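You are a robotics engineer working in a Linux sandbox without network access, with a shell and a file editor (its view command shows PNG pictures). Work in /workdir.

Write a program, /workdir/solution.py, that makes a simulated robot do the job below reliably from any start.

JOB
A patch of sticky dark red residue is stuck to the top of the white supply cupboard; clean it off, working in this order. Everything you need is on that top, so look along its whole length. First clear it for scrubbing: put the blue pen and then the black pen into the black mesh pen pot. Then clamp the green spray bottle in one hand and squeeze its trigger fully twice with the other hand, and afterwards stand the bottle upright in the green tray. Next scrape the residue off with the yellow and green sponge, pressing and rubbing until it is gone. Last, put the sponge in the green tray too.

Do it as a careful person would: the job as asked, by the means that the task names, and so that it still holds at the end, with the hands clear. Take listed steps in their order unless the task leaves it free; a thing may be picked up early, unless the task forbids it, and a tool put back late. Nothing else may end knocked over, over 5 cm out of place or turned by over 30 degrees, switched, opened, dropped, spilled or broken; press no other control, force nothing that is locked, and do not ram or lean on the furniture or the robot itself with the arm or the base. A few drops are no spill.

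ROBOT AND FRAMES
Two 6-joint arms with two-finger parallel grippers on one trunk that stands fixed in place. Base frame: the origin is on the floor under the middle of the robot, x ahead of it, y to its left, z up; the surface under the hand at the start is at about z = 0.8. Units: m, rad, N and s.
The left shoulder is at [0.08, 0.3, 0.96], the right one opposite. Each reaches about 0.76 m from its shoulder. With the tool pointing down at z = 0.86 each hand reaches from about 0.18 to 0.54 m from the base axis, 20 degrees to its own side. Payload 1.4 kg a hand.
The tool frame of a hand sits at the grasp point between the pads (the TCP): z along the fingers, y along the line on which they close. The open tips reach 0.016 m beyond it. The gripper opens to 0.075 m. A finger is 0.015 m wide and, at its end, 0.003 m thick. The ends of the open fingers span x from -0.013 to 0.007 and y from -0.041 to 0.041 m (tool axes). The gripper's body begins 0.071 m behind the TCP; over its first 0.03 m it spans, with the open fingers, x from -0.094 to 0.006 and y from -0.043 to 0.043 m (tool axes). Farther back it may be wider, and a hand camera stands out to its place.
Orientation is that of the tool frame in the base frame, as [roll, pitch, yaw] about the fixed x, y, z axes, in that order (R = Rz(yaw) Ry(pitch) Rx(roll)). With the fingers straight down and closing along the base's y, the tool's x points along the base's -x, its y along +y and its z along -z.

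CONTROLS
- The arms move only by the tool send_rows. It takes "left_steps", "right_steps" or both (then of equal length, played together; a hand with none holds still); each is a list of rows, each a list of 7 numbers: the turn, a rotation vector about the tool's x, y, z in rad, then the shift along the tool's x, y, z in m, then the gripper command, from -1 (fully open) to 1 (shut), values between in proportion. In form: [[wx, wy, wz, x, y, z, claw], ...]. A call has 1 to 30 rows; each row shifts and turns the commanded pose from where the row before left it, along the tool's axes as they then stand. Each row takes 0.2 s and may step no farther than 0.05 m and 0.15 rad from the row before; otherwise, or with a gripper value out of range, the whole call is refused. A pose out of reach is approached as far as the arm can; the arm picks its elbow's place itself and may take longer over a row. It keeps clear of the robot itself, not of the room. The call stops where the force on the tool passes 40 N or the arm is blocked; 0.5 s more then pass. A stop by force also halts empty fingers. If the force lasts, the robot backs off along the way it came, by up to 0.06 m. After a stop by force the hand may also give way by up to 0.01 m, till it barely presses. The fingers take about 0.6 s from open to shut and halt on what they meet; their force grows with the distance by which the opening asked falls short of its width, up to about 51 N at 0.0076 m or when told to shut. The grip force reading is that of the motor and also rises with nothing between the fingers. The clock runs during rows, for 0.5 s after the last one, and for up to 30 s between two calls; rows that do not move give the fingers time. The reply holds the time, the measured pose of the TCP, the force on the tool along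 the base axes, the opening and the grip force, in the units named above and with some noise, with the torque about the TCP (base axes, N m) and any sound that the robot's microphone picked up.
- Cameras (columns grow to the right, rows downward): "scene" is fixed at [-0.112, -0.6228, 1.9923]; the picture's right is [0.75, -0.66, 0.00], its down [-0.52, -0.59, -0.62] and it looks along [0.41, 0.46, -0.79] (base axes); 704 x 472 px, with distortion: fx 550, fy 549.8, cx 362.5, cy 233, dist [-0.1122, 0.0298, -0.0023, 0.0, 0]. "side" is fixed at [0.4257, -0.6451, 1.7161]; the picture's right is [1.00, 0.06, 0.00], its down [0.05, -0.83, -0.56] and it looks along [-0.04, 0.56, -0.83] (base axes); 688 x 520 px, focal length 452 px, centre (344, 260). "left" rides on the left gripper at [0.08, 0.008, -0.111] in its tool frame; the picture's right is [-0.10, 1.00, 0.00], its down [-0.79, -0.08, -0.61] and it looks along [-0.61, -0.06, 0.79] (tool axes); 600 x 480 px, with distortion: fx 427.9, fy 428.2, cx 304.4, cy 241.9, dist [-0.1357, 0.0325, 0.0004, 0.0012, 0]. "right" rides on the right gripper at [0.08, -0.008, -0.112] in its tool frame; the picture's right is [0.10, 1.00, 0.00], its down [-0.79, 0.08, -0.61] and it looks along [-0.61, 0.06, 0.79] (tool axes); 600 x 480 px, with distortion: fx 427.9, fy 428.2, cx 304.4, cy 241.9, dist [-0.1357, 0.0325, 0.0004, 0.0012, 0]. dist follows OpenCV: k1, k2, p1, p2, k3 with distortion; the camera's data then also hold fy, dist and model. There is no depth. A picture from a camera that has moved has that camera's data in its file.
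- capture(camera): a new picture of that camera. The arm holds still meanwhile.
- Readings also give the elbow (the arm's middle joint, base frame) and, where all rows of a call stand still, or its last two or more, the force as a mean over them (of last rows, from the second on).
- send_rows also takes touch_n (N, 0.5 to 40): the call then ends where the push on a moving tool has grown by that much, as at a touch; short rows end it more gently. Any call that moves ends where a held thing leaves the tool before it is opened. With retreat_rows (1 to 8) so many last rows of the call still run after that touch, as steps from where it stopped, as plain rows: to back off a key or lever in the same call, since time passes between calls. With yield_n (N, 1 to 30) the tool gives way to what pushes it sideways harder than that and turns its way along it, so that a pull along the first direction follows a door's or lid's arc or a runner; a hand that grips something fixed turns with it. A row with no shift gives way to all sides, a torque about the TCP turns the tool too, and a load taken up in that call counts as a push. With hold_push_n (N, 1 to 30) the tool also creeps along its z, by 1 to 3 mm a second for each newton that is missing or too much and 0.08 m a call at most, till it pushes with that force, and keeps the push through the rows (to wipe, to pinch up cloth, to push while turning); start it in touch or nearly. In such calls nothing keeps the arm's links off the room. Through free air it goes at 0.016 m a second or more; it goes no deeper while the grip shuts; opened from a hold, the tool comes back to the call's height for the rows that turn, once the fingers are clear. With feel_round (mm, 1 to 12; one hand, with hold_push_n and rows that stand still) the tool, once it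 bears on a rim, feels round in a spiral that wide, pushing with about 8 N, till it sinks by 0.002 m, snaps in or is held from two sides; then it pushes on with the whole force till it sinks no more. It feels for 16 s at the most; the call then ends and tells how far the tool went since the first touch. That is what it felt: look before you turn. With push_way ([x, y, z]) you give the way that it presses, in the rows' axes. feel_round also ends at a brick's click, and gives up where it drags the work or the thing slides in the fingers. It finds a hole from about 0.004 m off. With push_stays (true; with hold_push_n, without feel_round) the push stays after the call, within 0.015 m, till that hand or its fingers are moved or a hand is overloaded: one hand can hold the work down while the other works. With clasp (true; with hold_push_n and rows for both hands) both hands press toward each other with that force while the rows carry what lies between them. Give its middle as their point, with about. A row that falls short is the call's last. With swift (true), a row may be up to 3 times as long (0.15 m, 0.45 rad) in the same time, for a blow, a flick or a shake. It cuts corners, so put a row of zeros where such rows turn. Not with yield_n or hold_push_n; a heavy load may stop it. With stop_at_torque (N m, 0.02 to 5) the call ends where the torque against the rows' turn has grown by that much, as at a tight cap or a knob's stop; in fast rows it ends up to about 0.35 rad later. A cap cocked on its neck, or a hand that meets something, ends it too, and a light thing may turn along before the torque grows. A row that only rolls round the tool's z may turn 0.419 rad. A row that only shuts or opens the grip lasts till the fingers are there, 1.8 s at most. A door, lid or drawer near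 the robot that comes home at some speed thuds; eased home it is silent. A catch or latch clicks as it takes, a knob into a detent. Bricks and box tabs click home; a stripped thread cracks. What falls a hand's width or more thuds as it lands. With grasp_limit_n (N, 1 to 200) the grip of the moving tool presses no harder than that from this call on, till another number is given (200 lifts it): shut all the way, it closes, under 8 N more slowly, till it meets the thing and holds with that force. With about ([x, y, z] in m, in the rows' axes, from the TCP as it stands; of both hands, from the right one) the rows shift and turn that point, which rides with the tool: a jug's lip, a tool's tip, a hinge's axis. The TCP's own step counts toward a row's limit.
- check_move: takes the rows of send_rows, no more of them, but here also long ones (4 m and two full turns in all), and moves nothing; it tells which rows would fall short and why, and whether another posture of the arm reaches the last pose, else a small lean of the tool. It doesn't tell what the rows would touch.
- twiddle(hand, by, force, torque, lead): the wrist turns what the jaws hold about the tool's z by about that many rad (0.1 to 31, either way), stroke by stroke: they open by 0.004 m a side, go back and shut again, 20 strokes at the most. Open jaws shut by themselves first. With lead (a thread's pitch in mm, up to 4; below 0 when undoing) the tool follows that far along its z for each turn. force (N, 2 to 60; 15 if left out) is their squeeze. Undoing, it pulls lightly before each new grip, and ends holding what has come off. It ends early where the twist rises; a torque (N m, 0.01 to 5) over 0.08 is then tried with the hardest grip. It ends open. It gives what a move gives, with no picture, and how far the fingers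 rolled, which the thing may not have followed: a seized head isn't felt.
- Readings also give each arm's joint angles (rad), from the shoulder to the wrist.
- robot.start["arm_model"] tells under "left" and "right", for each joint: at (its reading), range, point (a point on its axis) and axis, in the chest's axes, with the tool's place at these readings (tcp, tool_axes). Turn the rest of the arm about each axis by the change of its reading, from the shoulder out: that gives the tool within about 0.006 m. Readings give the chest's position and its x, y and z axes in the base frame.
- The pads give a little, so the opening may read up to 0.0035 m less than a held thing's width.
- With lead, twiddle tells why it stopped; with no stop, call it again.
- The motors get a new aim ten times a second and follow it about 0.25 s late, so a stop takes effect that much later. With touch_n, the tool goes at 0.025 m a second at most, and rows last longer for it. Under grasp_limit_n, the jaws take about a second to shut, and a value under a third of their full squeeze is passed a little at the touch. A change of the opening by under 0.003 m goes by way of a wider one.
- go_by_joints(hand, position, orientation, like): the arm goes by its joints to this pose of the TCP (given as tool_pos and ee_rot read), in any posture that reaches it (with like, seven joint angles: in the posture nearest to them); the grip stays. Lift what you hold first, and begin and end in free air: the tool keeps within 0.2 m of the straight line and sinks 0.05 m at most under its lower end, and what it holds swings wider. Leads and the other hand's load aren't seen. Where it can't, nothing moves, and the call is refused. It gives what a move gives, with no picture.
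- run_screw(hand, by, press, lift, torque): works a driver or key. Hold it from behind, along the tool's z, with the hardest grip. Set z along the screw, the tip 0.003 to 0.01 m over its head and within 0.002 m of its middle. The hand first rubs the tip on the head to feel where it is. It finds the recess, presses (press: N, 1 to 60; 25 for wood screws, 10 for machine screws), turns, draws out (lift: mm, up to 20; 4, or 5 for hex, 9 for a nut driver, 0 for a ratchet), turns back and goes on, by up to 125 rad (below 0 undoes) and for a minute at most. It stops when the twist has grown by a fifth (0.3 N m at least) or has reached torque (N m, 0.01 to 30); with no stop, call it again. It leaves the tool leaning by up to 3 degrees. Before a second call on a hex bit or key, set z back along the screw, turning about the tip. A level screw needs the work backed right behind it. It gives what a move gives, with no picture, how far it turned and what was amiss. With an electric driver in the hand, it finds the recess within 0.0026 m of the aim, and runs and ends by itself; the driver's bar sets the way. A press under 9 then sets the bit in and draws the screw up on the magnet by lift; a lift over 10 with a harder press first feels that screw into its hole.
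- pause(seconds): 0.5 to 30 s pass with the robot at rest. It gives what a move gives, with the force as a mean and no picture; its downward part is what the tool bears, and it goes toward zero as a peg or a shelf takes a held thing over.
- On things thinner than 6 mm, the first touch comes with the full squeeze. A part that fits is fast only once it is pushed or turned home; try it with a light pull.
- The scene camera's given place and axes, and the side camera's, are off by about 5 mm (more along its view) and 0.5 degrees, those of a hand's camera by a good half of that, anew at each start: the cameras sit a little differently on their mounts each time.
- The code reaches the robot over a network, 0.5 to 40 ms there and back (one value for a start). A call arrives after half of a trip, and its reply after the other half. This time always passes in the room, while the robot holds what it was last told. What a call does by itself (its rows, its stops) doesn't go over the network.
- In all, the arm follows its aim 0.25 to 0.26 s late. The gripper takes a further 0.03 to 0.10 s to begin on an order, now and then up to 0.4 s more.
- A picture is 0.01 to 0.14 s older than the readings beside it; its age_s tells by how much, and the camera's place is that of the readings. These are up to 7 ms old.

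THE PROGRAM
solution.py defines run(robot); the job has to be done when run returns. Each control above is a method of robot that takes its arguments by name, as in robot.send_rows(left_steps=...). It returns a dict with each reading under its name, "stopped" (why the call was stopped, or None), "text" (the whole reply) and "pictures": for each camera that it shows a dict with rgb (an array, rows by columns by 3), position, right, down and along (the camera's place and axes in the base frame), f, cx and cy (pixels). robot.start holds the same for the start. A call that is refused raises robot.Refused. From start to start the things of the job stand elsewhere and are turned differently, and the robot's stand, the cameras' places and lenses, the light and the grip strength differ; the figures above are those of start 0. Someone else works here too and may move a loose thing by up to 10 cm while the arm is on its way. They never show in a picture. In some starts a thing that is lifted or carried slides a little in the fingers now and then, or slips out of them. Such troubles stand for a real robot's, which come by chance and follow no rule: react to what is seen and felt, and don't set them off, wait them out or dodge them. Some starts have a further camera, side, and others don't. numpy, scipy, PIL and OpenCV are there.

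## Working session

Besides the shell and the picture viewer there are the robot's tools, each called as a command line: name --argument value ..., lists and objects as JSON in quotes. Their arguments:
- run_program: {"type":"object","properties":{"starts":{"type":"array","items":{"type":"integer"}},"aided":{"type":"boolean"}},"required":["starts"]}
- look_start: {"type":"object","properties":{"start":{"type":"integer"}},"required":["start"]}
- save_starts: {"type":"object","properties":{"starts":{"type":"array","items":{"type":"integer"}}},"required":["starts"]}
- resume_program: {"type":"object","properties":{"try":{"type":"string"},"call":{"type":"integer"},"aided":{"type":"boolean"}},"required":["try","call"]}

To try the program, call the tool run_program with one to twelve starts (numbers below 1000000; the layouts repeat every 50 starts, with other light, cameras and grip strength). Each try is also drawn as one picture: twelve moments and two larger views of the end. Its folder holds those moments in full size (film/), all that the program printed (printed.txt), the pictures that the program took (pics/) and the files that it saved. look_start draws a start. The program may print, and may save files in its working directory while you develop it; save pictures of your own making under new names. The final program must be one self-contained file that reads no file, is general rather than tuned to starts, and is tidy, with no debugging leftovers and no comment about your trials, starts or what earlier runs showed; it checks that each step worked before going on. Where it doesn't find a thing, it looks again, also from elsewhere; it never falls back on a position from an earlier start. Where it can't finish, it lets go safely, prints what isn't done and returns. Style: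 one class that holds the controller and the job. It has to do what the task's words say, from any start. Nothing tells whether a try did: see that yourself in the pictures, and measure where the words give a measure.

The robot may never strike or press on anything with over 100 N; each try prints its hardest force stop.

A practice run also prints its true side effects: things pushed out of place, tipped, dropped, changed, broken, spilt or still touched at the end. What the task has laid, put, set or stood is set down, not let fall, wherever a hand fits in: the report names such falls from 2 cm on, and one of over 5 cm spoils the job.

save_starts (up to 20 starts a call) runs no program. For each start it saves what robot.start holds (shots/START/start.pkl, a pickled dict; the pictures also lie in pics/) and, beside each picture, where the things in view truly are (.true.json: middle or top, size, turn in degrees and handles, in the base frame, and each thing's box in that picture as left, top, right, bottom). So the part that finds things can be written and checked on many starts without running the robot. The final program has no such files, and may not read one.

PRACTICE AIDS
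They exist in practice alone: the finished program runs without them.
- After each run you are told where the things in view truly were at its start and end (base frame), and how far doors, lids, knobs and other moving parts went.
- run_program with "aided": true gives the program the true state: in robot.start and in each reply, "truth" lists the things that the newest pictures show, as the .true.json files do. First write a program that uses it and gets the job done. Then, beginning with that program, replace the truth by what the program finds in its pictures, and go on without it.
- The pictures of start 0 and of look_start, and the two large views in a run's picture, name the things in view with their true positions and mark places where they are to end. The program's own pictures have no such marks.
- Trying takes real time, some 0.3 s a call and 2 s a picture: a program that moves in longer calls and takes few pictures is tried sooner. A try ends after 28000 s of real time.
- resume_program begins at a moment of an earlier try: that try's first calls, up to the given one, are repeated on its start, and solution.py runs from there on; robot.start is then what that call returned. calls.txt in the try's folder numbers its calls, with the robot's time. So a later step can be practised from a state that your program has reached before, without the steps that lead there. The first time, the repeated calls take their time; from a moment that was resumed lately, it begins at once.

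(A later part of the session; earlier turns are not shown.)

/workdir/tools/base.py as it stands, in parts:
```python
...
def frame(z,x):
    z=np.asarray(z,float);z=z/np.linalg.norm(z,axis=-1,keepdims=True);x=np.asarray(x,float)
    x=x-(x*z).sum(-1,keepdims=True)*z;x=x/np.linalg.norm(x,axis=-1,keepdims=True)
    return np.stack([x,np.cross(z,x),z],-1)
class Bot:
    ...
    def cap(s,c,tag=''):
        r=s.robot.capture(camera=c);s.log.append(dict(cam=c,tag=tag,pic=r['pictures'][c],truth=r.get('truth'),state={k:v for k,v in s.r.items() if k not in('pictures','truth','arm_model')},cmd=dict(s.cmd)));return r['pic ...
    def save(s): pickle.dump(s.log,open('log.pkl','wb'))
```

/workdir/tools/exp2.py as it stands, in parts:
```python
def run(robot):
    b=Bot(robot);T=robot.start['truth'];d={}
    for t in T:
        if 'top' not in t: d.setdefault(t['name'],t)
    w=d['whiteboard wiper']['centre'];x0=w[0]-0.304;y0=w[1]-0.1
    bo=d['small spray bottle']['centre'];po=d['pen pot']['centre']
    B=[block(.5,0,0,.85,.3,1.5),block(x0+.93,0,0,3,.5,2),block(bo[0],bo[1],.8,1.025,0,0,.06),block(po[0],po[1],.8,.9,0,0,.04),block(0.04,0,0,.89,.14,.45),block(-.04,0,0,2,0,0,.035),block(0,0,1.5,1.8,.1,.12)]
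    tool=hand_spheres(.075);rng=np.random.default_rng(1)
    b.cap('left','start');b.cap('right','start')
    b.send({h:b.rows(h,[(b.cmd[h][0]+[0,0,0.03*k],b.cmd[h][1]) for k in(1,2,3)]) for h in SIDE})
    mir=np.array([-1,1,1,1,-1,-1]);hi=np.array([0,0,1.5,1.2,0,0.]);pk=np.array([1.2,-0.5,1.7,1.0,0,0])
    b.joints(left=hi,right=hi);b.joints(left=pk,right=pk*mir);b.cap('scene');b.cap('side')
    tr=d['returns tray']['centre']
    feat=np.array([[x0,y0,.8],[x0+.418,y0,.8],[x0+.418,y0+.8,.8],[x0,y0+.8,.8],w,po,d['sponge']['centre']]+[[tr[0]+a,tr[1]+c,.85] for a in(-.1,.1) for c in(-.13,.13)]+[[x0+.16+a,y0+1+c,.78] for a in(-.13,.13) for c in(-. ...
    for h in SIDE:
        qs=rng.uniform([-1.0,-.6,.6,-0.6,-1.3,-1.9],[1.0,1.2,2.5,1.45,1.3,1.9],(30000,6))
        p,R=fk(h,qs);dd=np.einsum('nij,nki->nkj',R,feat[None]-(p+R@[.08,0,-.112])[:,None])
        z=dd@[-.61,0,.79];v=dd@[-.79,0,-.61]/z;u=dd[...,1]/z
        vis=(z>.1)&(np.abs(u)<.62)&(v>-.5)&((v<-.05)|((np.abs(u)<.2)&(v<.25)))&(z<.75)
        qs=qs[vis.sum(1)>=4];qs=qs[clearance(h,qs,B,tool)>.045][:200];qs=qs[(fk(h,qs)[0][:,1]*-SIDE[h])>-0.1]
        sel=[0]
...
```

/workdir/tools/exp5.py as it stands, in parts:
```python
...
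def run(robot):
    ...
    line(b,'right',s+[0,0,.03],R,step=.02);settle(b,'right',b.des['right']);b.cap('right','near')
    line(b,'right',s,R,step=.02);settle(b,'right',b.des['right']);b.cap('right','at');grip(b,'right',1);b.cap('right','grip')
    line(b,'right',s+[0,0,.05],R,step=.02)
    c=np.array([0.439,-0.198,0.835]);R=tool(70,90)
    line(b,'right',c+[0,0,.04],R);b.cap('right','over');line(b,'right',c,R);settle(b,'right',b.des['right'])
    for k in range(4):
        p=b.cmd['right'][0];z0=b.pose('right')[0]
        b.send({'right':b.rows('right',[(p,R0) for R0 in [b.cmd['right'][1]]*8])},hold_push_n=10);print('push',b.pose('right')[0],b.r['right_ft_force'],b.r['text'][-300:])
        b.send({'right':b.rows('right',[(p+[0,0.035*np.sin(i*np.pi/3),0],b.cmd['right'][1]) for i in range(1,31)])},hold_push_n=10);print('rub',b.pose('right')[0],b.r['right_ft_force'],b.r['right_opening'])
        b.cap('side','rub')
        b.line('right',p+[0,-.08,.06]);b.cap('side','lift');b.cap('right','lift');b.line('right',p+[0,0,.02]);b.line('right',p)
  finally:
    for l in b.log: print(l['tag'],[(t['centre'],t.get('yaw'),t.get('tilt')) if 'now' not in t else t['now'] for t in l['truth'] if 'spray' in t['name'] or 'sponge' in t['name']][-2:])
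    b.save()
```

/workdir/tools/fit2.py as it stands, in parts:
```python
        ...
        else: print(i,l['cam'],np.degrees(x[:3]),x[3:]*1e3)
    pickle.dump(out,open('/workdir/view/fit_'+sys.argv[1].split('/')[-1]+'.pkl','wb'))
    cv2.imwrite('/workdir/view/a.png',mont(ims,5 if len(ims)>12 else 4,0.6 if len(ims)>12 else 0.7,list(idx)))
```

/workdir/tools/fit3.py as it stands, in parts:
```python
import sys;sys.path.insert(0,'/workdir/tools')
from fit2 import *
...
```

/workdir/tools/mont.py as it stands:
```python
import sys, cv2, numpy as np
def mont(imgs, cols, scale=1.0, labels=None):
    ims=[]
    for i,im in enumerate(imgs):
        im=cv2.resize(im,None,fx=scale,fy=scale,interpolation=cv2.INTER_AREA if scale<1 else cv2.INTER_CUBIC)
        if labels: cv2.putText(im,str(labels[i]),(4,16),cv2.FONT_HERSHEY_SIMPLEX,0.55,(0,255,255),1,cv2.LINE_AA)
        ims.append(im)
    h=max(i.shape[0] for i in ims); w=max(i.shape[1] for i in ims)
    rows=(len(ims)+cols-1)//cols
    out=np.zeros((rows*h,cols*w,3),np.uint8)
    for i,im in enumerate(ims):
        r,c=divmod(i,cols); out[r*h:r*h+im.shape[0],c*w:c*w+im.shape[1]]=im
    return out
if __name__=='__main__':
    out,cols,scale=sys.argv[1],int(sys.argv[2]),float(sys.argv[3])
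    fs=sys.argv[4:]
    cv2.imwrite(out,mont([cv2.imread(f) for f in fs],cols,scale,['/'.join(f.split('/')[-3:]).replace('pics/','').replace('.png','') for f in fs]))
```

```bash
mkdir -p /workdir/src; cd /workdir; cat > src/a_head.py <<'E'
"""Clear the cupboard top, work the spray bottle and scrub off the residue.

Things are found by fitting the outlines of simple solid models to the pictures. One
Kalman filter holds their places together with the errors of the arms and cameras, so
every look both locates a thing and calibrates the hand that is about to take it.
Poses are 4x4 matrices in the base frame; most helpers also take stacks of them.
"""
from types import SimpleNamespace

import cv2
import numpy as np
from scipy.spatial.transform import Rotation

TOP = 0.8                                   # height of the cupboard top
AREA = np.array([[0.24, -0.56], [0.80, 0.44]])  # where things are looked for
SIDES = {'left': 1.0, 'right': -1.0}
OTHER = {'left': 'right', 'right': 'left'}
FULL_OPENING = 0.075


# ---------------------------------------------------------------- poses

def turn(axis, angle):
    """A turn about x, y or z (axis 0, 1 or 2)."""
    pose = np.tile(np.eye(4), np.shape(angle) + (1, 1))
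    i, j = (axis + 1) % 3, (axis + 2) % 3
    pose[..., i, i] = pose[..., j, j] = np.cos(angle)
    pose[..., j, i] = np.sin(angle)
    pose[..., i, j] = -pose[..., j, i]
    return pose


def shift(x, y, z):
    offset = np.stack(np.broadcast_arrays(x, y, z), -1)
    pose = np.tile(np.eye(4), offset.shape[:-1] + (1, 1))
    pose[..., :3, 3] = offset
    return pose


def pose_of(twist):
    """The pose given by a rotation vector and a shift."""
    twist = np.array(twist, float)
    pose = shift(twist[..., 3], twist[..., 4], twist[..., 5])
    rotation = Rotation.from_rotvec(twist[..., :3].reshape(-1, 3)).as_matrix()
    pose[..., :3, :3] = rotation.reshape(twist.shape[:-1] + (3, 3))
    return pose


def between(start, end):
    """The rotation vector and shift that lead from one pose to another, in the first one's axes."""
    pose = np.linalg.inv(start) @ end
    rotation = Rotation.from_matrix(pose[..., :3, :3].reshape(-1, 3, 3)).as_rotvec()
    return np.concatenate([rotation.reshape(pose.shape[:-2] + (3,)), pose[..., :3, 3]], -1)


def carry(pose, points):
    """Points, taken from a pose's own frame into the frame it is given in."""
    return np.asarray(points) @ np.swapaxes(pose[..., :3, :3], -1, -2) + pose[..., None, :3, 3]


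def heading(pose):
    return np.arctan2(pose[..., 1, 0], pose[..., 0, 0])


def wrap(angle):
    return (angle + np.pi) % (2 * np.pi) - np.pi


# ---------------------------------------------------------------- the arms

LOWEST = np.array([-2.0, -1.536, 0.55, -1.536, -1.536, -2.059])
HIGHEST = np.array([2.0, 2.059, 3.054, 1.536, 1.536, 2.059])
UPPER_ARM, FOREARM, KINK, WRIST = 0.264, np.hypot(0.245, 0.06), np.arctan2(0.06, 0.245), 0.074
TCP = shift(0.044, 0, 0.1663)


def arm_base(hand):
    return shift(0.06, 0.3 * SIDES[hand], 0.96)


def arm_frames(base, q):
    """The frames of upper arm, forearm, wrist, palm and tool."""
    upper = base @ turn(2, q[..., 0]) @ shift(0.02, 0, 0) @ turn(1, q[..., 1])
    fore = upper @ shift(0, 0, UPPER_ARM) @ turn(1, q[..., 2])
    wrist = fore @ shift(-0.06, 0, 0.245) @ turn(1, q[..., 3])
    palm = wrist @ shift(0, 0, WRIST) @ turn(0, q[..., 4])
    return [upper, fore, wrist, palm, palm @ turn(2, q[..., 5]) @ TCP]


def forward(hand, q):
    return arm_frames(arm_base(hand), q)[-1]


def inverse(hand, pose):
    """The elbow-up joint angles for a tool pose; out of reach they pass the elbow's limit."""
    palm = np.linalg.inv(arm_base(hand)) @ pose @ np.linalg.inv(TCP)
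    swing = np.arctan2(palm[..., 1, 3], palm[..., 0, 3])
    palm = turn(2, -swing) @ palm
    pitch = wrap(np.arctan2(palm[..., 0, 2], palm[..., 2, 2]) - 2.3) + 2.3
    out = palm[..., 0, 3] - 0.02 - WRIST * np.sin(pitch)
    up = palm[..., 2, 3] - WRIST * np.cos(pitch)
    cosine = (out ** 2 + up ** 2 - UPPER_ARM ** 2 - FOREARM ** 2) / (2 * UPPER_ARM * FOREARM)
    bend = np.arccos(np.clip(cosine, -1, 1))
    shoulder = np.arctan2(out, up) - np.arctan2(FOREARM * np.sin(bend), UPPER_ARM + FOREARM * np.cos(bend))
    return np.stack([swing, shoulder, bend + KINK, pitch - shoulder - bend - KINK,
                     np.arcsin(np.clip(-palm[..., 1, 2], -1, 1)),
                     np.arctan2(palm[..., 1, 0], palm[..., 1, 1])], -1)


def slack(q):
    """How far the joints are from their nearest limit."""
    return np.minimum(q - LOWEST, HIGHEST - q).min(-1)


# Spheres (x, y, z, radius) that cover the robot, each in the frame of its link.
LINK_SPHERES = [np.array([(0, 0, z, 0.042) for z in (0.05, 0.1, 0.15, 0.2)] + [(0, 0, 0.264, 0.052)]),
                np.array([(-0.04, 0, 0.02, 0.045), (-0.06, 0, 0.245, 0.046)]
                         + [(-0.06, 0, z, 0.038) for z in (0.06, 0.11, 0.16, 0.2)]),
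                np.array([(-0.03, 0, 0.03, 0.04), (-0.066, 0, 0.074, 0.044)]),
                np.array([(0, 0, 0, 0.038)])]
PALM_SPHERES = np.array([(x, y, -0.084, 0.019) for x in (-0.01, -0.044, -0.078) for y in (-0.028, 0, 0.028)]
                        + [(x, 0, -0.123, 0.011) for x in (0, 0.02, 0.04, 0.06)]
                        + [(-0.044, 0, -0.115, 0.034), (-0.044, 0, -0.145, 0.034),
                           (-0.08, 0, -0.112, 0.022), (0.087, 0, -0.121, 0.024)])
FINGER_SPHERES = np.array([(-0.001, 0.002, 0.01, 0.007), (-0.002, 0.003, 0, 0.007), (-0.013, 0.003, -0.003, 0.007),
                           (-0.003, 0.006, -0.014, 0.009), (-0.021, 0.006, -0.015, 0.009)]
                          + [(x, 0.009, -0.032, 0.011) for x in (-0.005, -0.022, -0.039)]
                          + [(x, 0.013, -0.055, 0.015) for x in (-0.008, -0.032, -0.056, -0.08)])
TRUNK_SPHERES = np.array([(-0.04, 0, z, 0.04) for z in np.arange(0.9, 1.5, 0.05)]
                         + [(0, y, z, 0.11) for y in (-0.06, 0.06) for z in (1.58, 1.7)])


def hand_spheres(opening):
    finger = FINGER_SPHERES + (0, opening / 2, 0, 0)
    return np.vstack([PALM_SPHERES, finger, finger * (1, -1, 1, 1)])


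# ---------------------------------------------------------------- shapes of things

TEAL, LEAF, YELLOW, ORANGE, RED, BLUE, DARK, PLAIN = range(8)
# Hue range (degrees) and least saturation of each colour, in white-balanced log ratios.
HUES = [(184, 214, 0.27), (210, 246, 0.3), (262, 290, 0.42), (274, 312, 0.5), (335, 375, 0.3), (104, 162, 0.25)]


def drum(*levels):
    """Corner points of a solid with elliptic sections, each (z, half length, half width)."""
    angles = np.linspace(0, 2 * np.pi, 24, endpoint=False)
    return np.vstack([np.c_[a * np.cos(angles), b * np.sin(angles), np.full(24, z)] for z, a, b in levels])


def rod(start, end, radius):
    return drum(*[(x, radius, radius) for x in np.linspace(start, end, 4)])[::3, [2, 0, 1]]


def slab(length, width, bottom, top, rounding):
    angles = np.radians([a + b for a in (0, 90, 180, 270) for b in (1, 30, 60, 89)])
    rim = np.c_[np.cos(angles), np.sin(angles)]
    rim = np.sign(rim) * (length / 2 - rounding, width / 2 - rounding) + rounding * rim
    rim = np.vstack([rim, np.linspace(rim[3::4], np.roll(rim, -4, 0)[::4], 6)[1:-1].reshape(-1, 2)])
    return np.vstack([np.c_[rim, np.full(len(rim), z)] for z in (bottom, top)])


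def plate(width, *profile):
    """Corner points of a solid with the given (x, z) profile."""
    return np.array([(x, y, z) for x, z in profile for y in (-width / 2, width / 2)])


def finger_parts(opening):
    sections = np.array([[(0.005, 0, z), (0.005, thick, z), (back, 0, z), (back, thick / 3, z)]
                         for z, thick, back in ((0.0155, 0.003, -0.004), (0.009, 0.0045, -0.0115),
                                                (-0.012, 0.0085, -0.026), (-0.05, 0.0245, -0.053))])
    sections += (0, opening / 2, 0)
    return [(DARK, piece.reshape(-1, 3) * (1, side, 1)) for side in (-1, 1) for piece in (sections[:3], sections[2:])]


def kind(parts, grain, turns, hull=None):
    """A thing: convex coloured parts, the first being the one it is searched by; the grain
    of that search, the turn after which it looks the same, and a hull if it is see-through."""
    return SimpleNamespace(parts=parts, grain=grain, turns=np.radians(np.arange(0, turns, 7.5)),
                           cover=parts if hull is None else [(DARK, hull)])


THINGS = {
    'tray': kind([(TEAL, slab(0.2, 0.26, 0, 0.05, 0.002))], 0.01, 180),
    'bottle': kind([(LEAF, drum((0.001, 0.038, 0.024), (0.008, 0.041, 0.026), (0.082, 0.041, 0.026),
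                                (0.096, 0.037, 0.024), (0.143, 0.0135, 0.0135))),
                    (LEAF, drum((0.143, 0.013, 0.013), (0.164, 0.013, 0.013))),
                    (ORANGE, drum((0.164, 0.016, 0.016), (0.183, 0.016, 0.016))),
                    (ORANGE, drum((0.183, 0.01, 0.01), (0.195, 0.01, 0.01))),
                    (ORANGE, plate(0.014, (0.044, 0.207), (0.058, 0.207), (0.058, 0.222), (0.044, 0.222))),
                    (ORANGE, plate(0.012, (0.033, 0.195), (0.041, 0.195), (0.0465, 0.175), (0.0385, 0.175))),
                    (ORANGE, plate(0.012, (0.0385, 0.175), (0.0465, 0.175), (0.044, 0.157), (0.038, 0.157))),
                    (PLAIN, plate(0.026, (-0.041, 0.195), (0.044, 0.195), (0.044, 0.225), (-0.035, 0.225))),
                    (PLAIN, plate(0.024, (-0.041, 0.195), (-0.018, 0.195), (-0.034, 0.183), (-0.041, 0.185)))],
                   0.004, 360),
    'sponge': kind([(LEAF, slab(0.09, 0.06, 0.024, 0.0315, 0.008)), (YELLOW, slab(0.09, 0.06, 0.001, 0.024, 0.008))],
                   0.004, 180),
    'wiper': kind([(BLUE, slab(0.112, 0.05, 0.006, 0.0275, 0.004))], 0.004, 180),
    'pot': kind([(DARK, drum((0, 0.039, 0.039), (0.008, 0.039, 0.039)))], 0.004, 1,
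                drum((0, 0.04, 0.04), (0.098, 0.04, 0.04))),
    'blue pen': kind([(BLUE, rod(-0.061, 0.02, 0.0048)), (DARK, rod(0.02, 0.053, 0.005))], 0.0035, 360),
    'black pen': kind([(DARK, rod(-0.057, 0.057, 0.0049))], 0.0035, 180),
}


# ---------------------------------------------------------------- pictures

def ramp(value, low, high):
    return np.clip((value - low) / (high - low), 0, 1)


def colour_maps(rgb):
    """How well each pixel of a white-balanced picture matches each colour, from 0 to 1."""
    smooth = cv2.GaussianBlur(rgb, (0, 0), 0.7)
    red, green, blue = np.moveaxis(np.log(smooth + 0.04), -1, 0)
    hue = np.degrees(np.arctan2(green - blue, green - red)) + 180
    hue = np.where(hue < 45, hue + 360, hue)
    saturation = np.hypot(red - green, blue - green)
    maps = [ramp(hue, low - 4, low + 4) * ramp(hue, high + 4, high - 4) * ramp(saturation, least - 0.1, least + 0.1)
            for low, high, least in HUES]
    maps.append(ramp(smooth.max(-1), 0.58, 0.3) * (1 - np.max(maps, 0)))
    return np.array(maps, np.float32)


def project(view, points):
    """The pixels of points given in the camera's frame."""
    return view.centre + view.focal * points[..., :2] / np.maximum(points[..., 2:], 1e-3)


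def sample(image, pixels):
    """Interpolated values of an image at a table of pixels; NaN outside it."""
    return cv2.remap(image, pixels.astype(np.float32), None, cv2.INTER_LINEAR, borderValue=(np.nan,) * 4)


def lookup(maps, colours, pixels):
    columns = np.clip(np.rint(pixels[..., 0]), 0, maps.shape[2] - 1).astype(int)
    rows = np.clip(np.rint(pixels[..., 1]), 0, maps.shape[1] - 1).astype(int)
    return maps[colours, rows, columns]


def silhouettes(view, parts, pose):
    """For each part in front of the camera, far ones first: depth, colour, outline points and their pixels."""
    found = []
    for colour, corners in parts:
        points = carry(pose, corners)
        ahead = points[:, 2] > np.maximum(0.01, 0.25 * np.abs(points[:, :2]).max(1))
        if ahead.sum() >= 4:
            pixels = project(view, points[ahead]).astype(np.float32)
            hull = cv2.convexHull(pixels, returnPoints=False)[:, 0]
            depth = np.linalg.norm(points.mean(0))
            found.append((depth, colour, corners[ahead][hull], pixels[hull]))
    return sorted(found, key=lambda part: -part[0])


def fill(image, pixels, value):
    cv2.fillConvexPoly(image, np.rint(pixels * 8).astype(np.int32), value, shift=3)


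def outline(view, parts, pose, spacing):
    """Points on the colour borders of a thing at a pose in the camera's frame, with their outward normals."""
    shapes = silhouettes(view, parts, pose)
    label = np.zeros((1,) + view.rgb.shape[:2], np.uint8)
    points, normals, owners = [np.zeros((0, 3))], [np.zeros((0, 2))], [np.zeros(0, int)]
    for number, (_, colour, corners, pixels) in enumerate(shapes, 1):
        fill(label[0], pixels, number)
        sides = np.roll(pixels, -1, 0) - pixels
        lengths = np.linalg.norm(sides, axis=1) + 1e-6
        ends = np.cumsum(lengths)
        if colour != PLAIN:
            along = np.arange(spacing / 2, ends[-1], max(spacing, ends[-1] / 150))
            side = np.searchsorted(ends, along)
            share = 1 - (ends[side] - along) / lengths[side]
            points.append(corners[side] + share[:, None] * (np.roll(corners, -1, 0) - corners)[side])
            normals.append(sides[side, ::-1] * (1, -1) / lengths[side, None])
            owners.append(np.full(len(side), number))
    points, normals, owners = map(np.concatenate, (points, normals, owners))
    pixels = project(view, carry(pose, points))
    colours = np.array([-1] + [shape[1] for shape in shapes])
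    inner, outer = (lookup(label, 0, pixels + step * normals) for step in (-1, 2.5))
    keep = (inner <= owners) & ((colours[outer] != colours[owners]) | (outer == owners))
    return SimpleNamespace(points=points[keep], pixels=pixels[keep], normals=normals[keep],
                           colours=colours[owners][keep], count=int(keep.sum()))


def best_shift(maps, rim, grain, radius):
    """The shift in pixels that lays an outline best on its colours, and the score of that."""
    steps = np.arange(-int(radius / grain), int(radius / grain) + 1) * grain
    shifts = np.stack(np.meshgrid(steps, steps), -1).reshape(-1, 1, 2)
    contrast = (lookup(maps, rim.colours, rim.pixels - grain * rim.normals + shifts)
                - lookup(maps, rim.colours, rim.pixels + grain * rim.normals + shifts))
    scores = np.nan_to_num(contrast, nan=0.15).mean(1) - 0.03 * (shifts[:, 0] ** 2).sum(1) / radius ** 2
    return scores.max(), shifts[scores.argmax(), 0]


def edges(view, maps, rim, reach):
    """How far along each normal the matching edge lies (NaN if none), and which points are in sight."""
    steps = np.arange(-reach - 2, reach + 3)
    pixels = rim.pixels[:, None] + steps[:, None] * rim.normals[:, None]
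    member = lookup(maps, rim.colours[:, None], pixels)
    contrast = member[:, :-4] - member[:, 4:]
    rgb = sample(view.rgb, pixels)
    slope = np.nan_to_num(np.linalg.norm(rgb[:, 2:] - rgb[:, :-2], axis=-1))
    score = slope[:, 1:-1] * (contrast > 0.3) * np.nan_to_num(contrast) / (1 + (steps[2:-2] / reach) ** 2)
    best, rows = score.argmax(1), np.arange(rim.count)
    before, peak, after = (slope[rows, best + k] for k in range(3))
    fine = np.clip((after - before) / np.maximum(4 * peak - 2 * before - 2 * after, 1e-6), -1, 1)
    return np.where(score[rows, best] > 0, best - reach + fine, np.nan), ~np.isnan(contrast[:, reach])


def fit_outline(view, maps, parts, prior, spread, pose, reach):
    """Refine a pose in the camera's frame on the picture's edges, given a prior pose and its covariance."""
    prior_weight = np.linalg.inv(spread)
    for reach in np.rint(np.geomspace(max(reach, 3), 3, 7)).astype(int):
        rim = outline(view, parts, pose, 3)
        if rim.count < 10:
            return None
        offsets, in_sight = edges(view, maps, rim, reach)
        x, y, z = carry(pose, rim.points).T
        slopes = np.c_[rim.normals, -(rim.normals[:, 0] * x + rim.normals[:, 1] * y) / z] @ pose[:3, :3]
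        slopes = np.c_[np.cross(rim.points, slopes), slopes] * view.focal / z[:, None]
        noise = np.hypot(0.8, 0.0006 * view.focal / z)
        found = ~np.isnan(offsets)
        offsets, step = np.nan_to_num(offsets), np.zeros(6)
        for scale in (reach, reach / 2, reach / 3):
            weights = found / noise ** 2 / (1 + ((offsets - slopes @ step) / np.maximum(scale, noise)) ** 2) ** 2
            weights *= min(1, 25 / max(found.sum(), 1))
            weight = slopes.T * weights @ slopes + prior_weight
            step = np.linalg.solve(weight, slopes.T * weights @ offsets - prior_weight @ between(prior, pose))
        pose = pose @ pose_of(step)
    agree = found & (np.abs(offsets - slopes @ step) < 1.3 * noise)
    moved = between(prior, pose)
    return SimpleNamespace(pose=pose, spread=np.linalg.inv(weight), surprise=moved @ prior_weight @ moved,
                           support=agree.sum() / max((in_sight | agree).sum(), 10), seen=in_sight.mean())


E
cat > src/b_see.py <<'E'
class Cleaner:
    """The controller of both arms, and the job."""

    def __init__(self, robot):
        self.robot, self.reply = robot, robot.start
        self.cameras = [name for name in ('scene', 'side') if name in robot.start['pictures']]
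        self.command = {hand: self.reading(hand) for hand in SIDES}
        self.target = {hand: self.joints(hand) for hand in SIDES}
        self.opening = {hand: FULL_OPENING for hand in SIDES}
        self.held = {}        # hand: name and pose in the tool frame of what it holds
        self.places = {}      # name: the pose that the filter's estimate is counted from
        self.white, self.mount = {}, {}
        self.last_look = dict(self.target)
        self.rng = np.random.default_rng(0)
        degree = np.radians(1)
        spreads = {name: [1.0] * 6 for name in THINGS}
        spreads.update({camera: [0.4 * degree] * 3 + [0.004, 0.004, 0.008] for camera in self.cameras})
        for hand in SIDES:
            spreads[hand, 'joints'] = degree * np.array([0.7, 2.2, 2.5, 2.8, 1.5, 2.0])
            spreads[hand, 'flex'] = [degree] * 3
            spreads[hand, 'base'] = [0.5 * degree] * 3 + [0.003] * 3
            spreads[hand, 'tool'] = [0.7 * degree] * 3 + [0.004] * 3
            spreads[hand, 'play'] = [0.45 * degree] * 3 + [0.0025] * 3
        ends = np.cumsum([len(spread) for spread in spreads.values()])
        self.slot = {key: slice(end - len(spreads[key]), end) for key, end in zip(spreads, ends)}
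        self.variances = np.concatenate(list(spreads.values())) ** 2
        self.state, self.covariance = np.zeros(ends[-1]), np.diag(self.variances)

    # ------------------------------------------------------------ what is known

    def joints(self, hand):
        q, sign = self.reply[hand + '_joint angles'], -SIDES[hand]
        return np.array([sign * q[0], q[1], q[3], q[4], sign * (q[5] - np.pi / 2), sign * q[6]])

    def reading(self, hand):
        rotation = Rotation.from_euler('xyz', self.reply[hand + '_ee_rot']).as_rotvec()
        return pose_of([*rotation, *self.reply[hand + '_tool_pos']])

    def nearness(self, hand, q):
        """How much of the play seen at the hand's last look still holds at these joint angles."""
        return np.exp(-np.linalg.norm(q - self.last_look[hand], axis=-1) / 1.2)

    def frames(self, hand, q, state=None):
        """Where the links truly are when the motors read these angles."""
        state = self.state if state is None else state
        offsets, flex, base, tool, play = (state[..., self.slot[hand, part]]
                                           for part in ('joints', 'flex', 'base', 'tool', 'play'))
        levers = np.sin(np.cumsum(q[..., 1:4], -1) - (0, KINK, 0)) @ [[0.5, 0, 0], [0.35, 0.7, 0], [0.15, 0.3, 1]]
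        bent = q + offsets + (flex * levers) @ np.eye(6)[1:4]
        frames = arm_frames(arm_base(hand) @ pose_of(base), bent)
        return frames[:-1] + [frames[-1] @ pose_of(tool + play * self.nearness(hand, q)[..., None])]

    def tool(self, hand):
        return self.frames(hand, self.joints(hand))[-1]

    def pose(self, name, state=None):
        change = pose_of((self.state if state is None else state)[..., self.slot[name]])
        origin = shift(*self.places[name][:3, 3])
        return origin @ change @ np.linalg.inv(origin) @ self.places[name]

    def assume(self, name, pose, tilt=0.002, yaw=0.5, across=0.05, height=0.0005):
        """Start a thing's estimate afresh, with these uncertainties."""
        slot = self.slot[name]
        self.places[name], self.state[slot] = pose, 0
        self.covariance[slot] = self.covariance[:, slot] = 0
        self.covariance[slot, slot] = np.diag(np.square([tilt, tilt, yaw, across, across, height]))

    def spheres(self, hand, q, extra=None):
        """Centres and radii of the spheres round an arm, its hand and any further ones in the tool frame."""
        groups = LINK_SPHERES + [hand_spheres(self.opening[hand]) if extra is None else extra]
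        centres = [carry(frame, group[:, :3]) for frame, group in zip(self.frames(hand, q), groups)]
        return np.concatenate(centres, -2), np.concatenate([group[:, 3] for group in groups])

    # ------------------------------------------------------------ seeing

    def eye(self, view, state=None):
        """The true pose of the camera that took a view."""
        state = self.state if state is None else state
        if view.camera in SIDES:
            return self.frames(view.camera, view.q, state)[-1] @ self.mount[view.camera]
        return view.given @ pose_of(state[..., self.slot[view.camera]])

    def capture(self, camera):
        """A new picture, freed of lens distortion and colour cast."""
        picture = self.robot.capture(camera=camera)['pictures'][camera]
        view = SimpleNamespace(camera=camera, given=np.eye(4), rgb=np.array(picture['rgb'], np.float32),
                               focal=picture['f'], centre=np.array([picture['cx'], picture['cy']]))
        view.given[:3] = np.transpose([picture[key] for key in ('right', 'down', 'along', 'position')])
        if picture.get('dist') is not None:
            view.focal *= 0.93
            lens, ideal = (np.array([[fx, 0, picture['cx']], [0, fy, picture['cy']], [0, 0, 1]])
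                           for fx, fy in ((picture['f'], picture.get('fy', picture['f'])), (view.focal, view.focal)))
            source = cv2.initUndistortRectifyMap(lens, np.array(picture['dist'], float), None, ideal,
                                                 view.rgb.shape[1::-1], cv2.CV_32FC2)[0]
            view.rgb = sample(view.rgb, source)
        view.rgb[[0, -1]] = view.rgb[:, [0, -1]] = np.nan
        first = camera not in self.white
        if camera in SIDES:
            view.q = self.joints(camera)
            if first:
                self.mount[camera] = np.linalg.inv(forward(camera, view.q)) @ view.given
            keep, slot = self.nearness(camera, view.q), self.slot[camera, 'play']
            self.state[slot] *= keep
            self.covariance[slot] *= keep
            self.covariance[:, slot] *= keep
            self.covariance[slot, slot] += np.diag((1 - keep ** 2) * self.variances[slot])
            self.last_look[camera] = view.q
        top = sample(view.rgb, self.top_pixels(view, np.mgrid[0.33:0.7:0.01, -0.42:0.32:0.01].T)).reshape(-1, 3)
        top = top[~np.isnan(top[:, 0])]
        if first or len(top) > 1000:
            top = top if len(top) > 50 else np.nan_to_num(view.rgb).reshape(-1, 3)
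            self.white[camera] = np.median(top[top.sum(1) >= np.percentile(top.sum(1), 80)], 0)
        view.rgb /= self.white[camera]
        view.maps = colour_maps(view.rgb)
        if first and camera in SIDES:
            self.fit_mount(view)
        return view

    def fit_mount(self, view):
        """Correct where a hand's camera sits by the fingers that it sees."""
        prior = np.linalg.inv(self.mount[view.camera])
        parts = finger_parts(self.reply[view.camera + '_opening'])
        _, (dx, dy) = best_shift(view.maps, outline(view, parts, prior, 5), 2, 20)
        start = shift(0.12 * dx / view.focal, 0.12 * dy / view.focal, 0) @ prior
        fit = fit_outline(view, view.maps, parts, prior, np.diag(np.square([0.004] * 3 + [0.002] * 3)), start, 8)
        if fit and fit.support > 0.4:
            self.mount[view.camera] = np.linalg.inv(fit.pose)

    def top_pixels(self, view, xy):
        """The pixels at which a view shows these points of the cupboard top."""
        points = np.concatenate([xy, np.full(xy.shape[:-1] + (1,), TOP)], -1)
        return project(view, carry(np.linalg.inv(self.eye(view)), points))

    def cover(self, view, skip=None):
        """Depth and colour, pixel by pixel, of the robot and of the known things but one."""
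        to_camera = np.linalg.inv(self.eye(view))
        shapes = []
        for name in self.places.keys() - {skip}:
            shapes += [(depth + 10 * (name == 'tray'), colour, pixels) for depth, colour, _, pixels
                       in silhouettes(view, THINGS[name].cover, to_camera @ self.pose(name))]
        balls = [TRUNK_SPHERES] + [np.column_stack(self.spheres(hand, self.joints(hand)))
                                   for hand in SIDES if hand != view.camera]
        balls = np.vstack(balls)
        ring = drum((0, 1, 1))[::2, :2]
        for centre, radius in zip(carry(to_camera, balls[:, :3]), balls[:, 3]):
            if centre[2] > radius:
                size = view.focal * radius / np.sqrt(centre[2] ** 2 - radius ** 2)
                shapes.append((np.linalg.norm(centre), DARK, project(view, centre) + size * ring))
        if view.camera in SIDES:
            body = slab(0.04, 0.13, -0.08, -0.048, 0.002) - (0.014, 0, 0)
            parts = finger_parts(self.reply[view.camera + '_opening']) + [(DARK, body)]
            shapes += [(0, DARK, part[3]) for part in silhouettes(view, parts, np.linalg.inv(self.mount[view.camera]))]
        depths = np.full(view.rgb.shape[:2], 99, np.float32)
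        colours = np.full(view.rgb.shape[:2], PLAIN, np.uint8)
        for depth, colour, pixels in sorted(shapes, key=lambda shape: -shape[0]):
            fill(depths, pixels, float(depth))
            fill(colours, pixels, colour)
        return cv2.erode(depths, np.ones((5, 5))), colours

    def evidence(self, view, name, depth):
        """The colour maps without what hides a thing at this depth or looks like it."""
        depths, colours = self.cover(view, name)
        maps = view.maps.copy()
        for colour in {part[0] for part in THINGS[name].parts} - {PLAIN}:
            alike = cv2.dilate((colours == colour).astype(np.uint8), np.ones((5, 5)))
            maps[colour, (depths < depth) | (alike > 0)] = np.nan
        return maps

    def expect(self, view, name):
        """A thing's pose in the camera's frame, its covariance, and the filter's gain for it."""
        states = self.state + np.vstack([np.zeros(len(self.state)), 1e-5 * np.eye(len(self.state))])
        poses = np.linalg.inv(self.eye(view, states)) @ self.pose(name, states)
        slopes = between(poses[0], poses[1:]).T / 1e-5
        spread = slopes @ self.covariance @ slopes.T + np.diag(np.square([0.002] * 3 + [0.0004] * 3))
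        return poses[0], spread, self.covariance @ slopes.T @ np.linalg.inv(spread)

    def absorb(self, view, name, fit):
        """Update the filter with a fitted pose."""
        prior, spread, gain = self.expect(view, name)
        self.state += gain @ between(prior, fit.pose)
        self.state += gain @ between(np.linalg.inv(self.eye(view)) @ self.pose(name), fit.pose)
        self.covariance -= gain @ (spread - fit.spread) @ gain.T

    def align(self, view, name, maps, pose, radius):
        """Shift a pose in the camera's frame across the view, by up to radius, onto its colours."""
        thing = THINGS[name]
        depth = max(carry(pose, thing.parts[0][1])[:, 2].mean(), 0.08)
        grain = max(thing.grain * view.focal / depth, 1.5)
        rim = outline(view, thing.parts, pose, 2.5 * grain)
        if rim.count < 5:
            return 0, pose, grain
        score, offset = best_shift(maps, rim, grain, max(radius * view.focal / depth, grain))
        return score, shift(*(offset * depth / view.focal), 0) @ pose, grain

    def track(self, view, name):
        """Look for a thing where it is believed to be: True if seen, False if missing, None if out of sight."""
        parts = THINGS[name].parts
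        prior, spread, _ = self.expect(view, name)
        maps = self.evidence(view, name, np.linalg.norm(carry(prior, parts[0][1]).mean(0)))
        rim = outline(view, parts, prior, 3)
        if rim.count < 10 or np.isnan(lookup(maps, rim.colours, rim.pixels)).mean() > 0.7:
            return None
        _, start, grain = self.align(view, name, maps, prior, 3 * np.sqrt(np.linalg.eigvalsh(spread[3:, 3:])[-1]))
        fits = [fit_outline(view, maps, parts, prior, spread, pose, 2 * grain) for pose in (prior, start)]
        fit = max(filter(None, fits), key=lambda fit: fit.support - fit.surprise / 200, default=None)
        if fit is None or fit.seen < 0.3:
            return None
        if fit.support > 0.55 and fit.surprise < 30:
            self.absorb(view, name, fit)
            return True
        return False if fit.seen > 0.6 else None

    def search(self, view, name):
        """Look for a thing all over the top, and start its estimate afresh if it is there."""
        thing, eye = THINGS[name], self.eye(view)
        colour, corners = thing.parts[0]
        maps = self.evidence(view, name, 9)
        rows, columns = np.nonzero(maps[colour] > 0.6)
        rays = np.c_[(np.c_[columns, rows] - view.centre) / view.focal, np.ones(len(rows))] @ eye[:3, :3].T
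        rays = rays[rays[:, 2] < -0.3]
        lift = TOP - min(part[1][:, 2].min() for part in thing.parts).clip(max=0)
        middle = corners.mean(0)
        xy = eye[:2, 3] + rays[:, :2] * (lift + middle[2] - eye[2, 3]) / rays[:, 2:]
        xy = xy[((xy > AREA[0]) & (xy < AREA[1])).all(1)]
        cell = 20 * thing.grain
        cells = np.floor(xy / cell) @ (1, 100)
        guesses = []
        for number, count in zip(*np.unique(cells, return_counts=True)):
            if count >= 15:
                poses = shift(*xy[cells == number].mean(0), lift) @ turn(2, thing.turns) @ shift(*-middle[:2], 0)
                guesses.append(max((self.align(view, name, maps, pose, 0.7 * cell)
                                    for pose in np.linalg.inv(eye) @ poses), key=lambda guess: guess[0]))
        saved = dict(self.places), self.state.copy(), self.covariance.copy()
        best = None
        for score, start, grain in sorted(guesses, key=lambda guess: -guess[0])[:4]:
            guess = eye @ start
            ray = carry(guess, [middle])[0] - eye[:3, 3]
            guess = shift(*(ray * (lift - guess[2, 3]) / ray[2])) @ guess
            self.assume(name, guess)
            prior, spread, _ = self.expect(view, name)
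            fit = fit_outline(view, maps, thing.parts, prior, spread, prior, 3 * grain) if score > 0.25 else None
            if fit and fit.seen > 0.6 and fit.support > 0.68 and fit.surprise < 25:
                if best is None or fit.support * fit.seen > best[1].support * best[1].seen:
                    best = guess, fit
        self.places, self.state, self.covariance = saved
        if best:
            self.assume(name, best[0])
            self.absorb(view, name, best[1])
        return best is not None

    def look(self, camera, wanted=()):
        """Take a picture and update all it shows; the names of the things seen."""
        view = self.capture(camera)
        found = {name: self.track(view, name) for name in THINGS if name in self.places}
        for name in THINGS:
            if found.get(name, False) is False or (name in wanted and not found[name]):
                found[name] = self.search(view, name)
        return {name for name in found if found[name]}

E
cat > tools/dv.py <<'E'
"""offline helpers"""
import sys,pickle,json,time,glob,os;sys.path.insert(0,'/workdir/tools')
import numpy as np,cv2
from mont import mont
np.set_printoptions(precision=3,suppress=True,linewidth=200)
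def load():
    src=''.join(open(f).read() for f in sorted(glob.glob('/workdir/src/[a-y]_*.py')))
    open('/workdir/view/cat.py','w').write(src);sys.path.insert(0,'/workdir/view');import cat;return cat
M=load()
def truth(things):
    d={};pens=[]
    for t in things:
        n=t['name']
        if 'top' in t: continue
        if n=='pen':
            if not any(np.allclose(t['centre'],p[:3,3]) for p in pens): pens.append(M.shift(*t['centre'])@M.turn(2,np.radians(t['yaw'])))
        k={'returns tray':'tray','small spray bottle':'bottle','whiteboard wiper':'wiper','pen pot':'pot'}.get(n)
        if k: d[k]=M.shift(*t['centre'][:2],t['foot_top_z'][0])@M.turn(2,np.radians(t['yaw']+180*(k=='bottle')))@M.shift(-.0085*(k=='bottle'),0,0)
        if n=='sponge':
            c=np.array(t['corners']);a,b=c[1]-c[0],c[2]-c[1];a=a if np.linalg.norm(a[:2])>np.linalg.norm(b[:2]) else b
            d['sponge']=M.shift(*t['centre'][:2],t['centre'][2]-.016)@M.turn(2,np.arctan2(a[1],a[0]))
    d['pens']=pens;return d
def start_truth(s): return truth(sum([json.load(open(f))['things'] for f in sorted(glob.glob(f'/workdir/shots/{s}/pics/*.true.json'))[::-1]],[]))
def errors(c,T):
    out=[]
    for n in M.THINGS:
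        if n not in c.places: out.append(f'{n[:5]} ----');continue
        p=c.pose(n);t=T.get(n) if 'pen' not in n else min(T['pens'],key=lambda t:np.linalg.norm(t[:3,3]-p[:3,3]),default=None)
        if t is None: out.append(f'{n[:5]} ??');continue
        if n=='black pen': t=t@M.shift(-.004,0,0)
        a=np.degrees(M.heading(p)-M.heading(t));per=360 if n in('bottle','blue pen') else 180;a=0 if n=='pot' else (a+per/2)%per-per/2
        out.append('%s %3.0f %3.0f %3.0f°'%(n[:5],*(1e3*(p-t)[:2,3]),a))
    return ' | '.join(out)
def picture(c,view,mask=False,scale=1):
    im=np.clip(np.nan_to_num(view.rgb[...,::-1])**.8*200,0,255).astype('uint8');im=cv2.resize(im,None,fx=scale,fy=scale,interpolation=cv2.INTER_CUBIC)
    def dots(parts,pose,maps):
        rim=M.outline(view,parts,pose,3)
        if not rim.count: return
        off,vis=M.edges(view,maps,rim,3)
        for p,o,v in zip(rim.pixels,off,vis):
            if np.abs(p).max()<3000: cv2.circle(im,tuple(np.rint(((p+.5)*scale-.5)*8).astype(int)),5,(160,160,160) if not v else (255,255,0) if abs(o)<1.5 else (0,0,255) if np.isnan(o) else (255,0,255),-1,cv2.LINE_AA,3)
    for n in c.places:
        T=np.linalg.inv(c.eye(view))@c.pose(n);dots(M.THINGS[n].parts,T,c.evidence(view,n,np.linalg.norm(M.carry(T,M.THINGS[n].parts[0][1]).mean(0))))
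    if view.camera in M.SIDES: dots(M.finger_parts(c.reply[view.camera+'_opening']),np.linalg.inv(c.mount[view.camera]),view.maps)
    if mask:
        d=cv2.resize(c.cover(view)[0],im.shape[1::-1],interpolation=cv2.INTER_NEAREST)<50;e=cv2.morphologyEx(d.astype('uint8'),cv2.MORPH_GRADIENT,np.ones((2,2)))>0;im[e]=(0,255,255)
    return im
class Fake:
    def __init__(s,start): s.start=start;s.pic=None
    def capture(s,camera): return {'pictures':{camera:s.pic}}
def spy(c):
    cap=c.capture
    def f(cam): c.view=cap(cam);return c.view
    c.capture=f
E
cat > /tmp/t1.py <<'E'
import sys;sys.path.insert(0,'/workdir/tools')
from dv import *
ims=[]
for s in map(int,sys.argv[1:]):
    st=pickle.load(open(f'shots/{s}/start.pkl','rb'));r=Fake(st);c=M.Cleaner(r);spy(c);T=start_truth(s)
    for cam in('side','scene','left','right'):
        r.pic=st['pictures'][cam];t=time.time();seen=c.look(cam);print(s,cam[:4],'%.1fs'%(time.time()-t),errors(c,T),len(seen));ims.append(picture(c,c.view,True))
cv2.imwrite('view/a.png',mont(ims[:12],4,.75))
E
python3 /tmp/t1.py 0 1 2
```

```text
0 side 10.4s tray ---- | bottl ---- | spong  -4   2   0° | wiper  -6   0   0° | pot  -7  -6   0° | blue   -5  -8   0° | black 363 -374  34° 5
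0 scen 2.3s tray ---- | bottl ---- | spong  -4   1   0° | wiper  -7   0   0° | pot  -9  -6   0° | blue   -8  -8  -0° | black 362 -373  34° 5
0 left 0.9s tray ---- | bottl ---- | spong  -3   2   0° | wiper  -6   2   0° | pot  -7  -4   0° | blue   -6  -6  -0° | black 363 -372  34° 1
0 righ 4.1s tray ---- | bottl ---- | spong  -1   3  -0° | wiper  -3   2   0° | pot  -5  -4   0° | blue   -4  -5  -0° | black 366 -371  34° 1
1 side 0.2s tray ---- | bottl ---- | spong ---- | wiper ---- | pot ---- | blue  ---- | black ---- 0
1 scen 8.6s tray ---- | bottl  -7   1   1° | spong  -9   3   1° | wiper -12   3  -0° | pot  -8   0   0° | blue  ---- | black 247 -251  75° 5
1 left 0.5s tray ---- | bottl  -7   1   1° | spong  -9   3   1° | wiper -12   3  -0° | pot  -8   0   0° | blue   16  -0   3° | black 247 -251  75° 1
1 righ 0.4s tray ---- | bottl  -8   1   1° | spong  -9   4   1° | wiper -12   3  -0° | pot  -8   0   0° | blue   16  -0   3° | black 247 -251  75° 1
2 side 15.1s tray ---- | bottl  -3  -1   2° | spong ---- | wiper  -3  -1  -1° | pot  -3   2   0° | blue  ---- | black 276 -389  19° 4
2 scen 3.6s tray  -3  -1  -1° | bottl  -4   0   1° | spong  -4  -3  -4° | wiper  -4   1  -0° | pot  -6   4   0° | blue   -1   0  -2° | black 275 -386  19° 6
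2 left 0.3s tray  -3  -1  -1° | bottl  -4   0   1° | spong  -4  -3  -4° | wiper  -4   1  -0° | pot  -5   5   0° | blue   -1   0  -2° | black 275 -386  19° 1
2 righ 0.4s tray  -4  -0  -1° | bottl  -4   1   1° | spong  -5  -2  -3° | wiper  -5   2  -0° | pot  -6   5   0° | blue   -2   1  -2° | black 274 -386  19° 1
```

View /workdir/view/a.png

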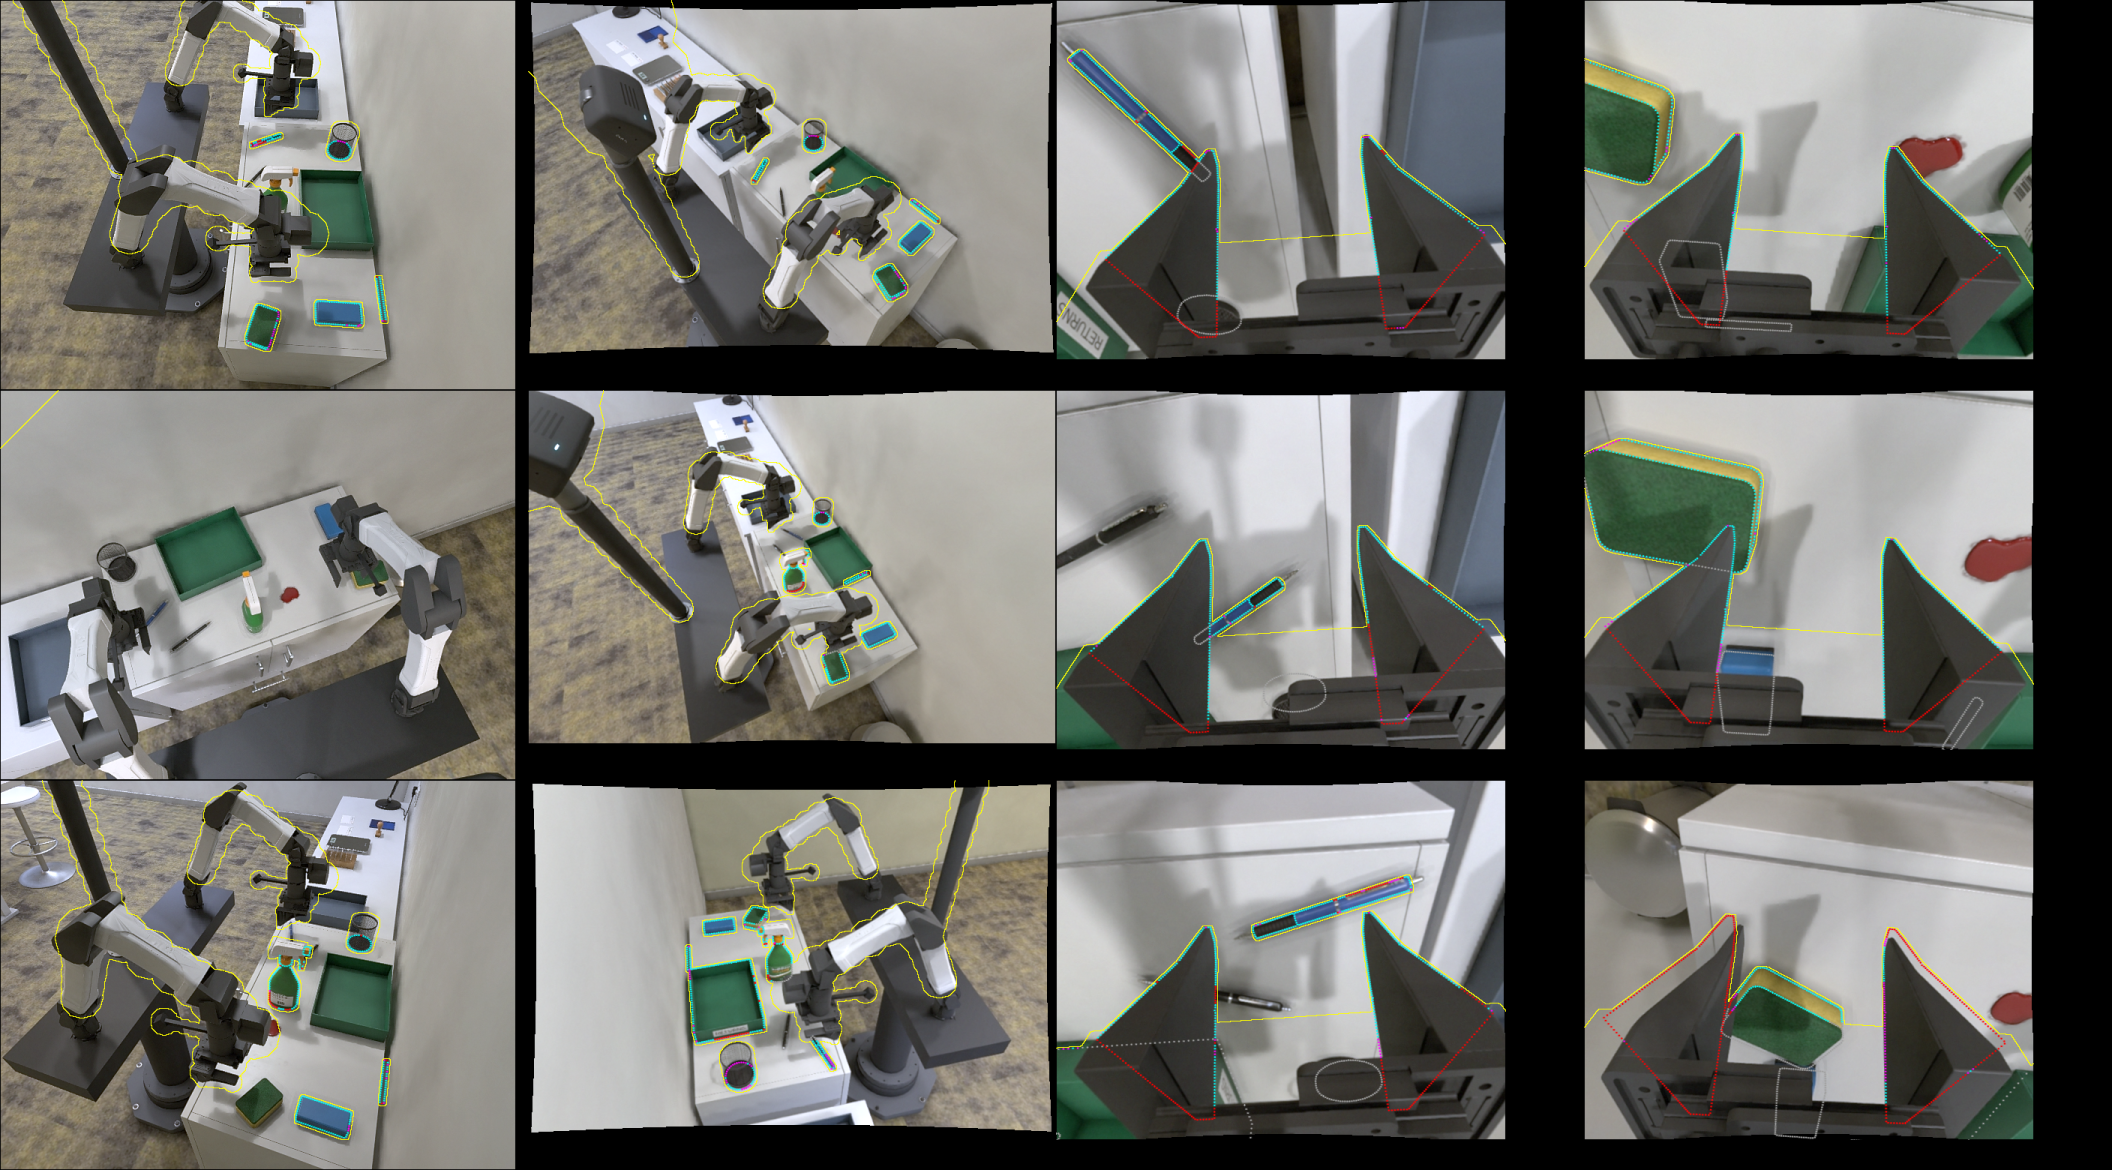

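```bash
cd /workdir; cat > /tmp/t2.py <<'E'
import sys;sys.path.insert(0,'/workdir/tools')
from dv import *
ims=[]
for s,cam in((2,'side'),(1,'scene'),(3,'side'),(9,'scene')):
    st=pickle.load(open(f'shots/{s}/start.pkl','rb'));r=Fake(st);c=M.Cleaner(r);spy(c);T=start_truth(s)
    r.pic=st['pictures'][cam];v=c.capture(cam)
    uv=c.top_pixels(v,np.array([[.5,0]]))[0].astype(int);y,x=max(uv[1]-120,0),max(uv[0]-120,0);sl=np.s_[y:y+240,x:x+240]
    pal=np.array([[160,160,0],[0,200,0],[0,255,255],[0,128,255],[0,0,255],[255,0,0],[255,255,255]])
    m=np.clip(np.einsum('chw,ck->hwk',np.nan_to_num(v.maps),pal),0,255).astype('uint8')
    ims+=[picture(c,v)[sl],m[sl]]
cv2.imwrite('view/a.png',mont(ims,4,2))
E
python3 /tmp/t2.py
```

```text
(no output)
```

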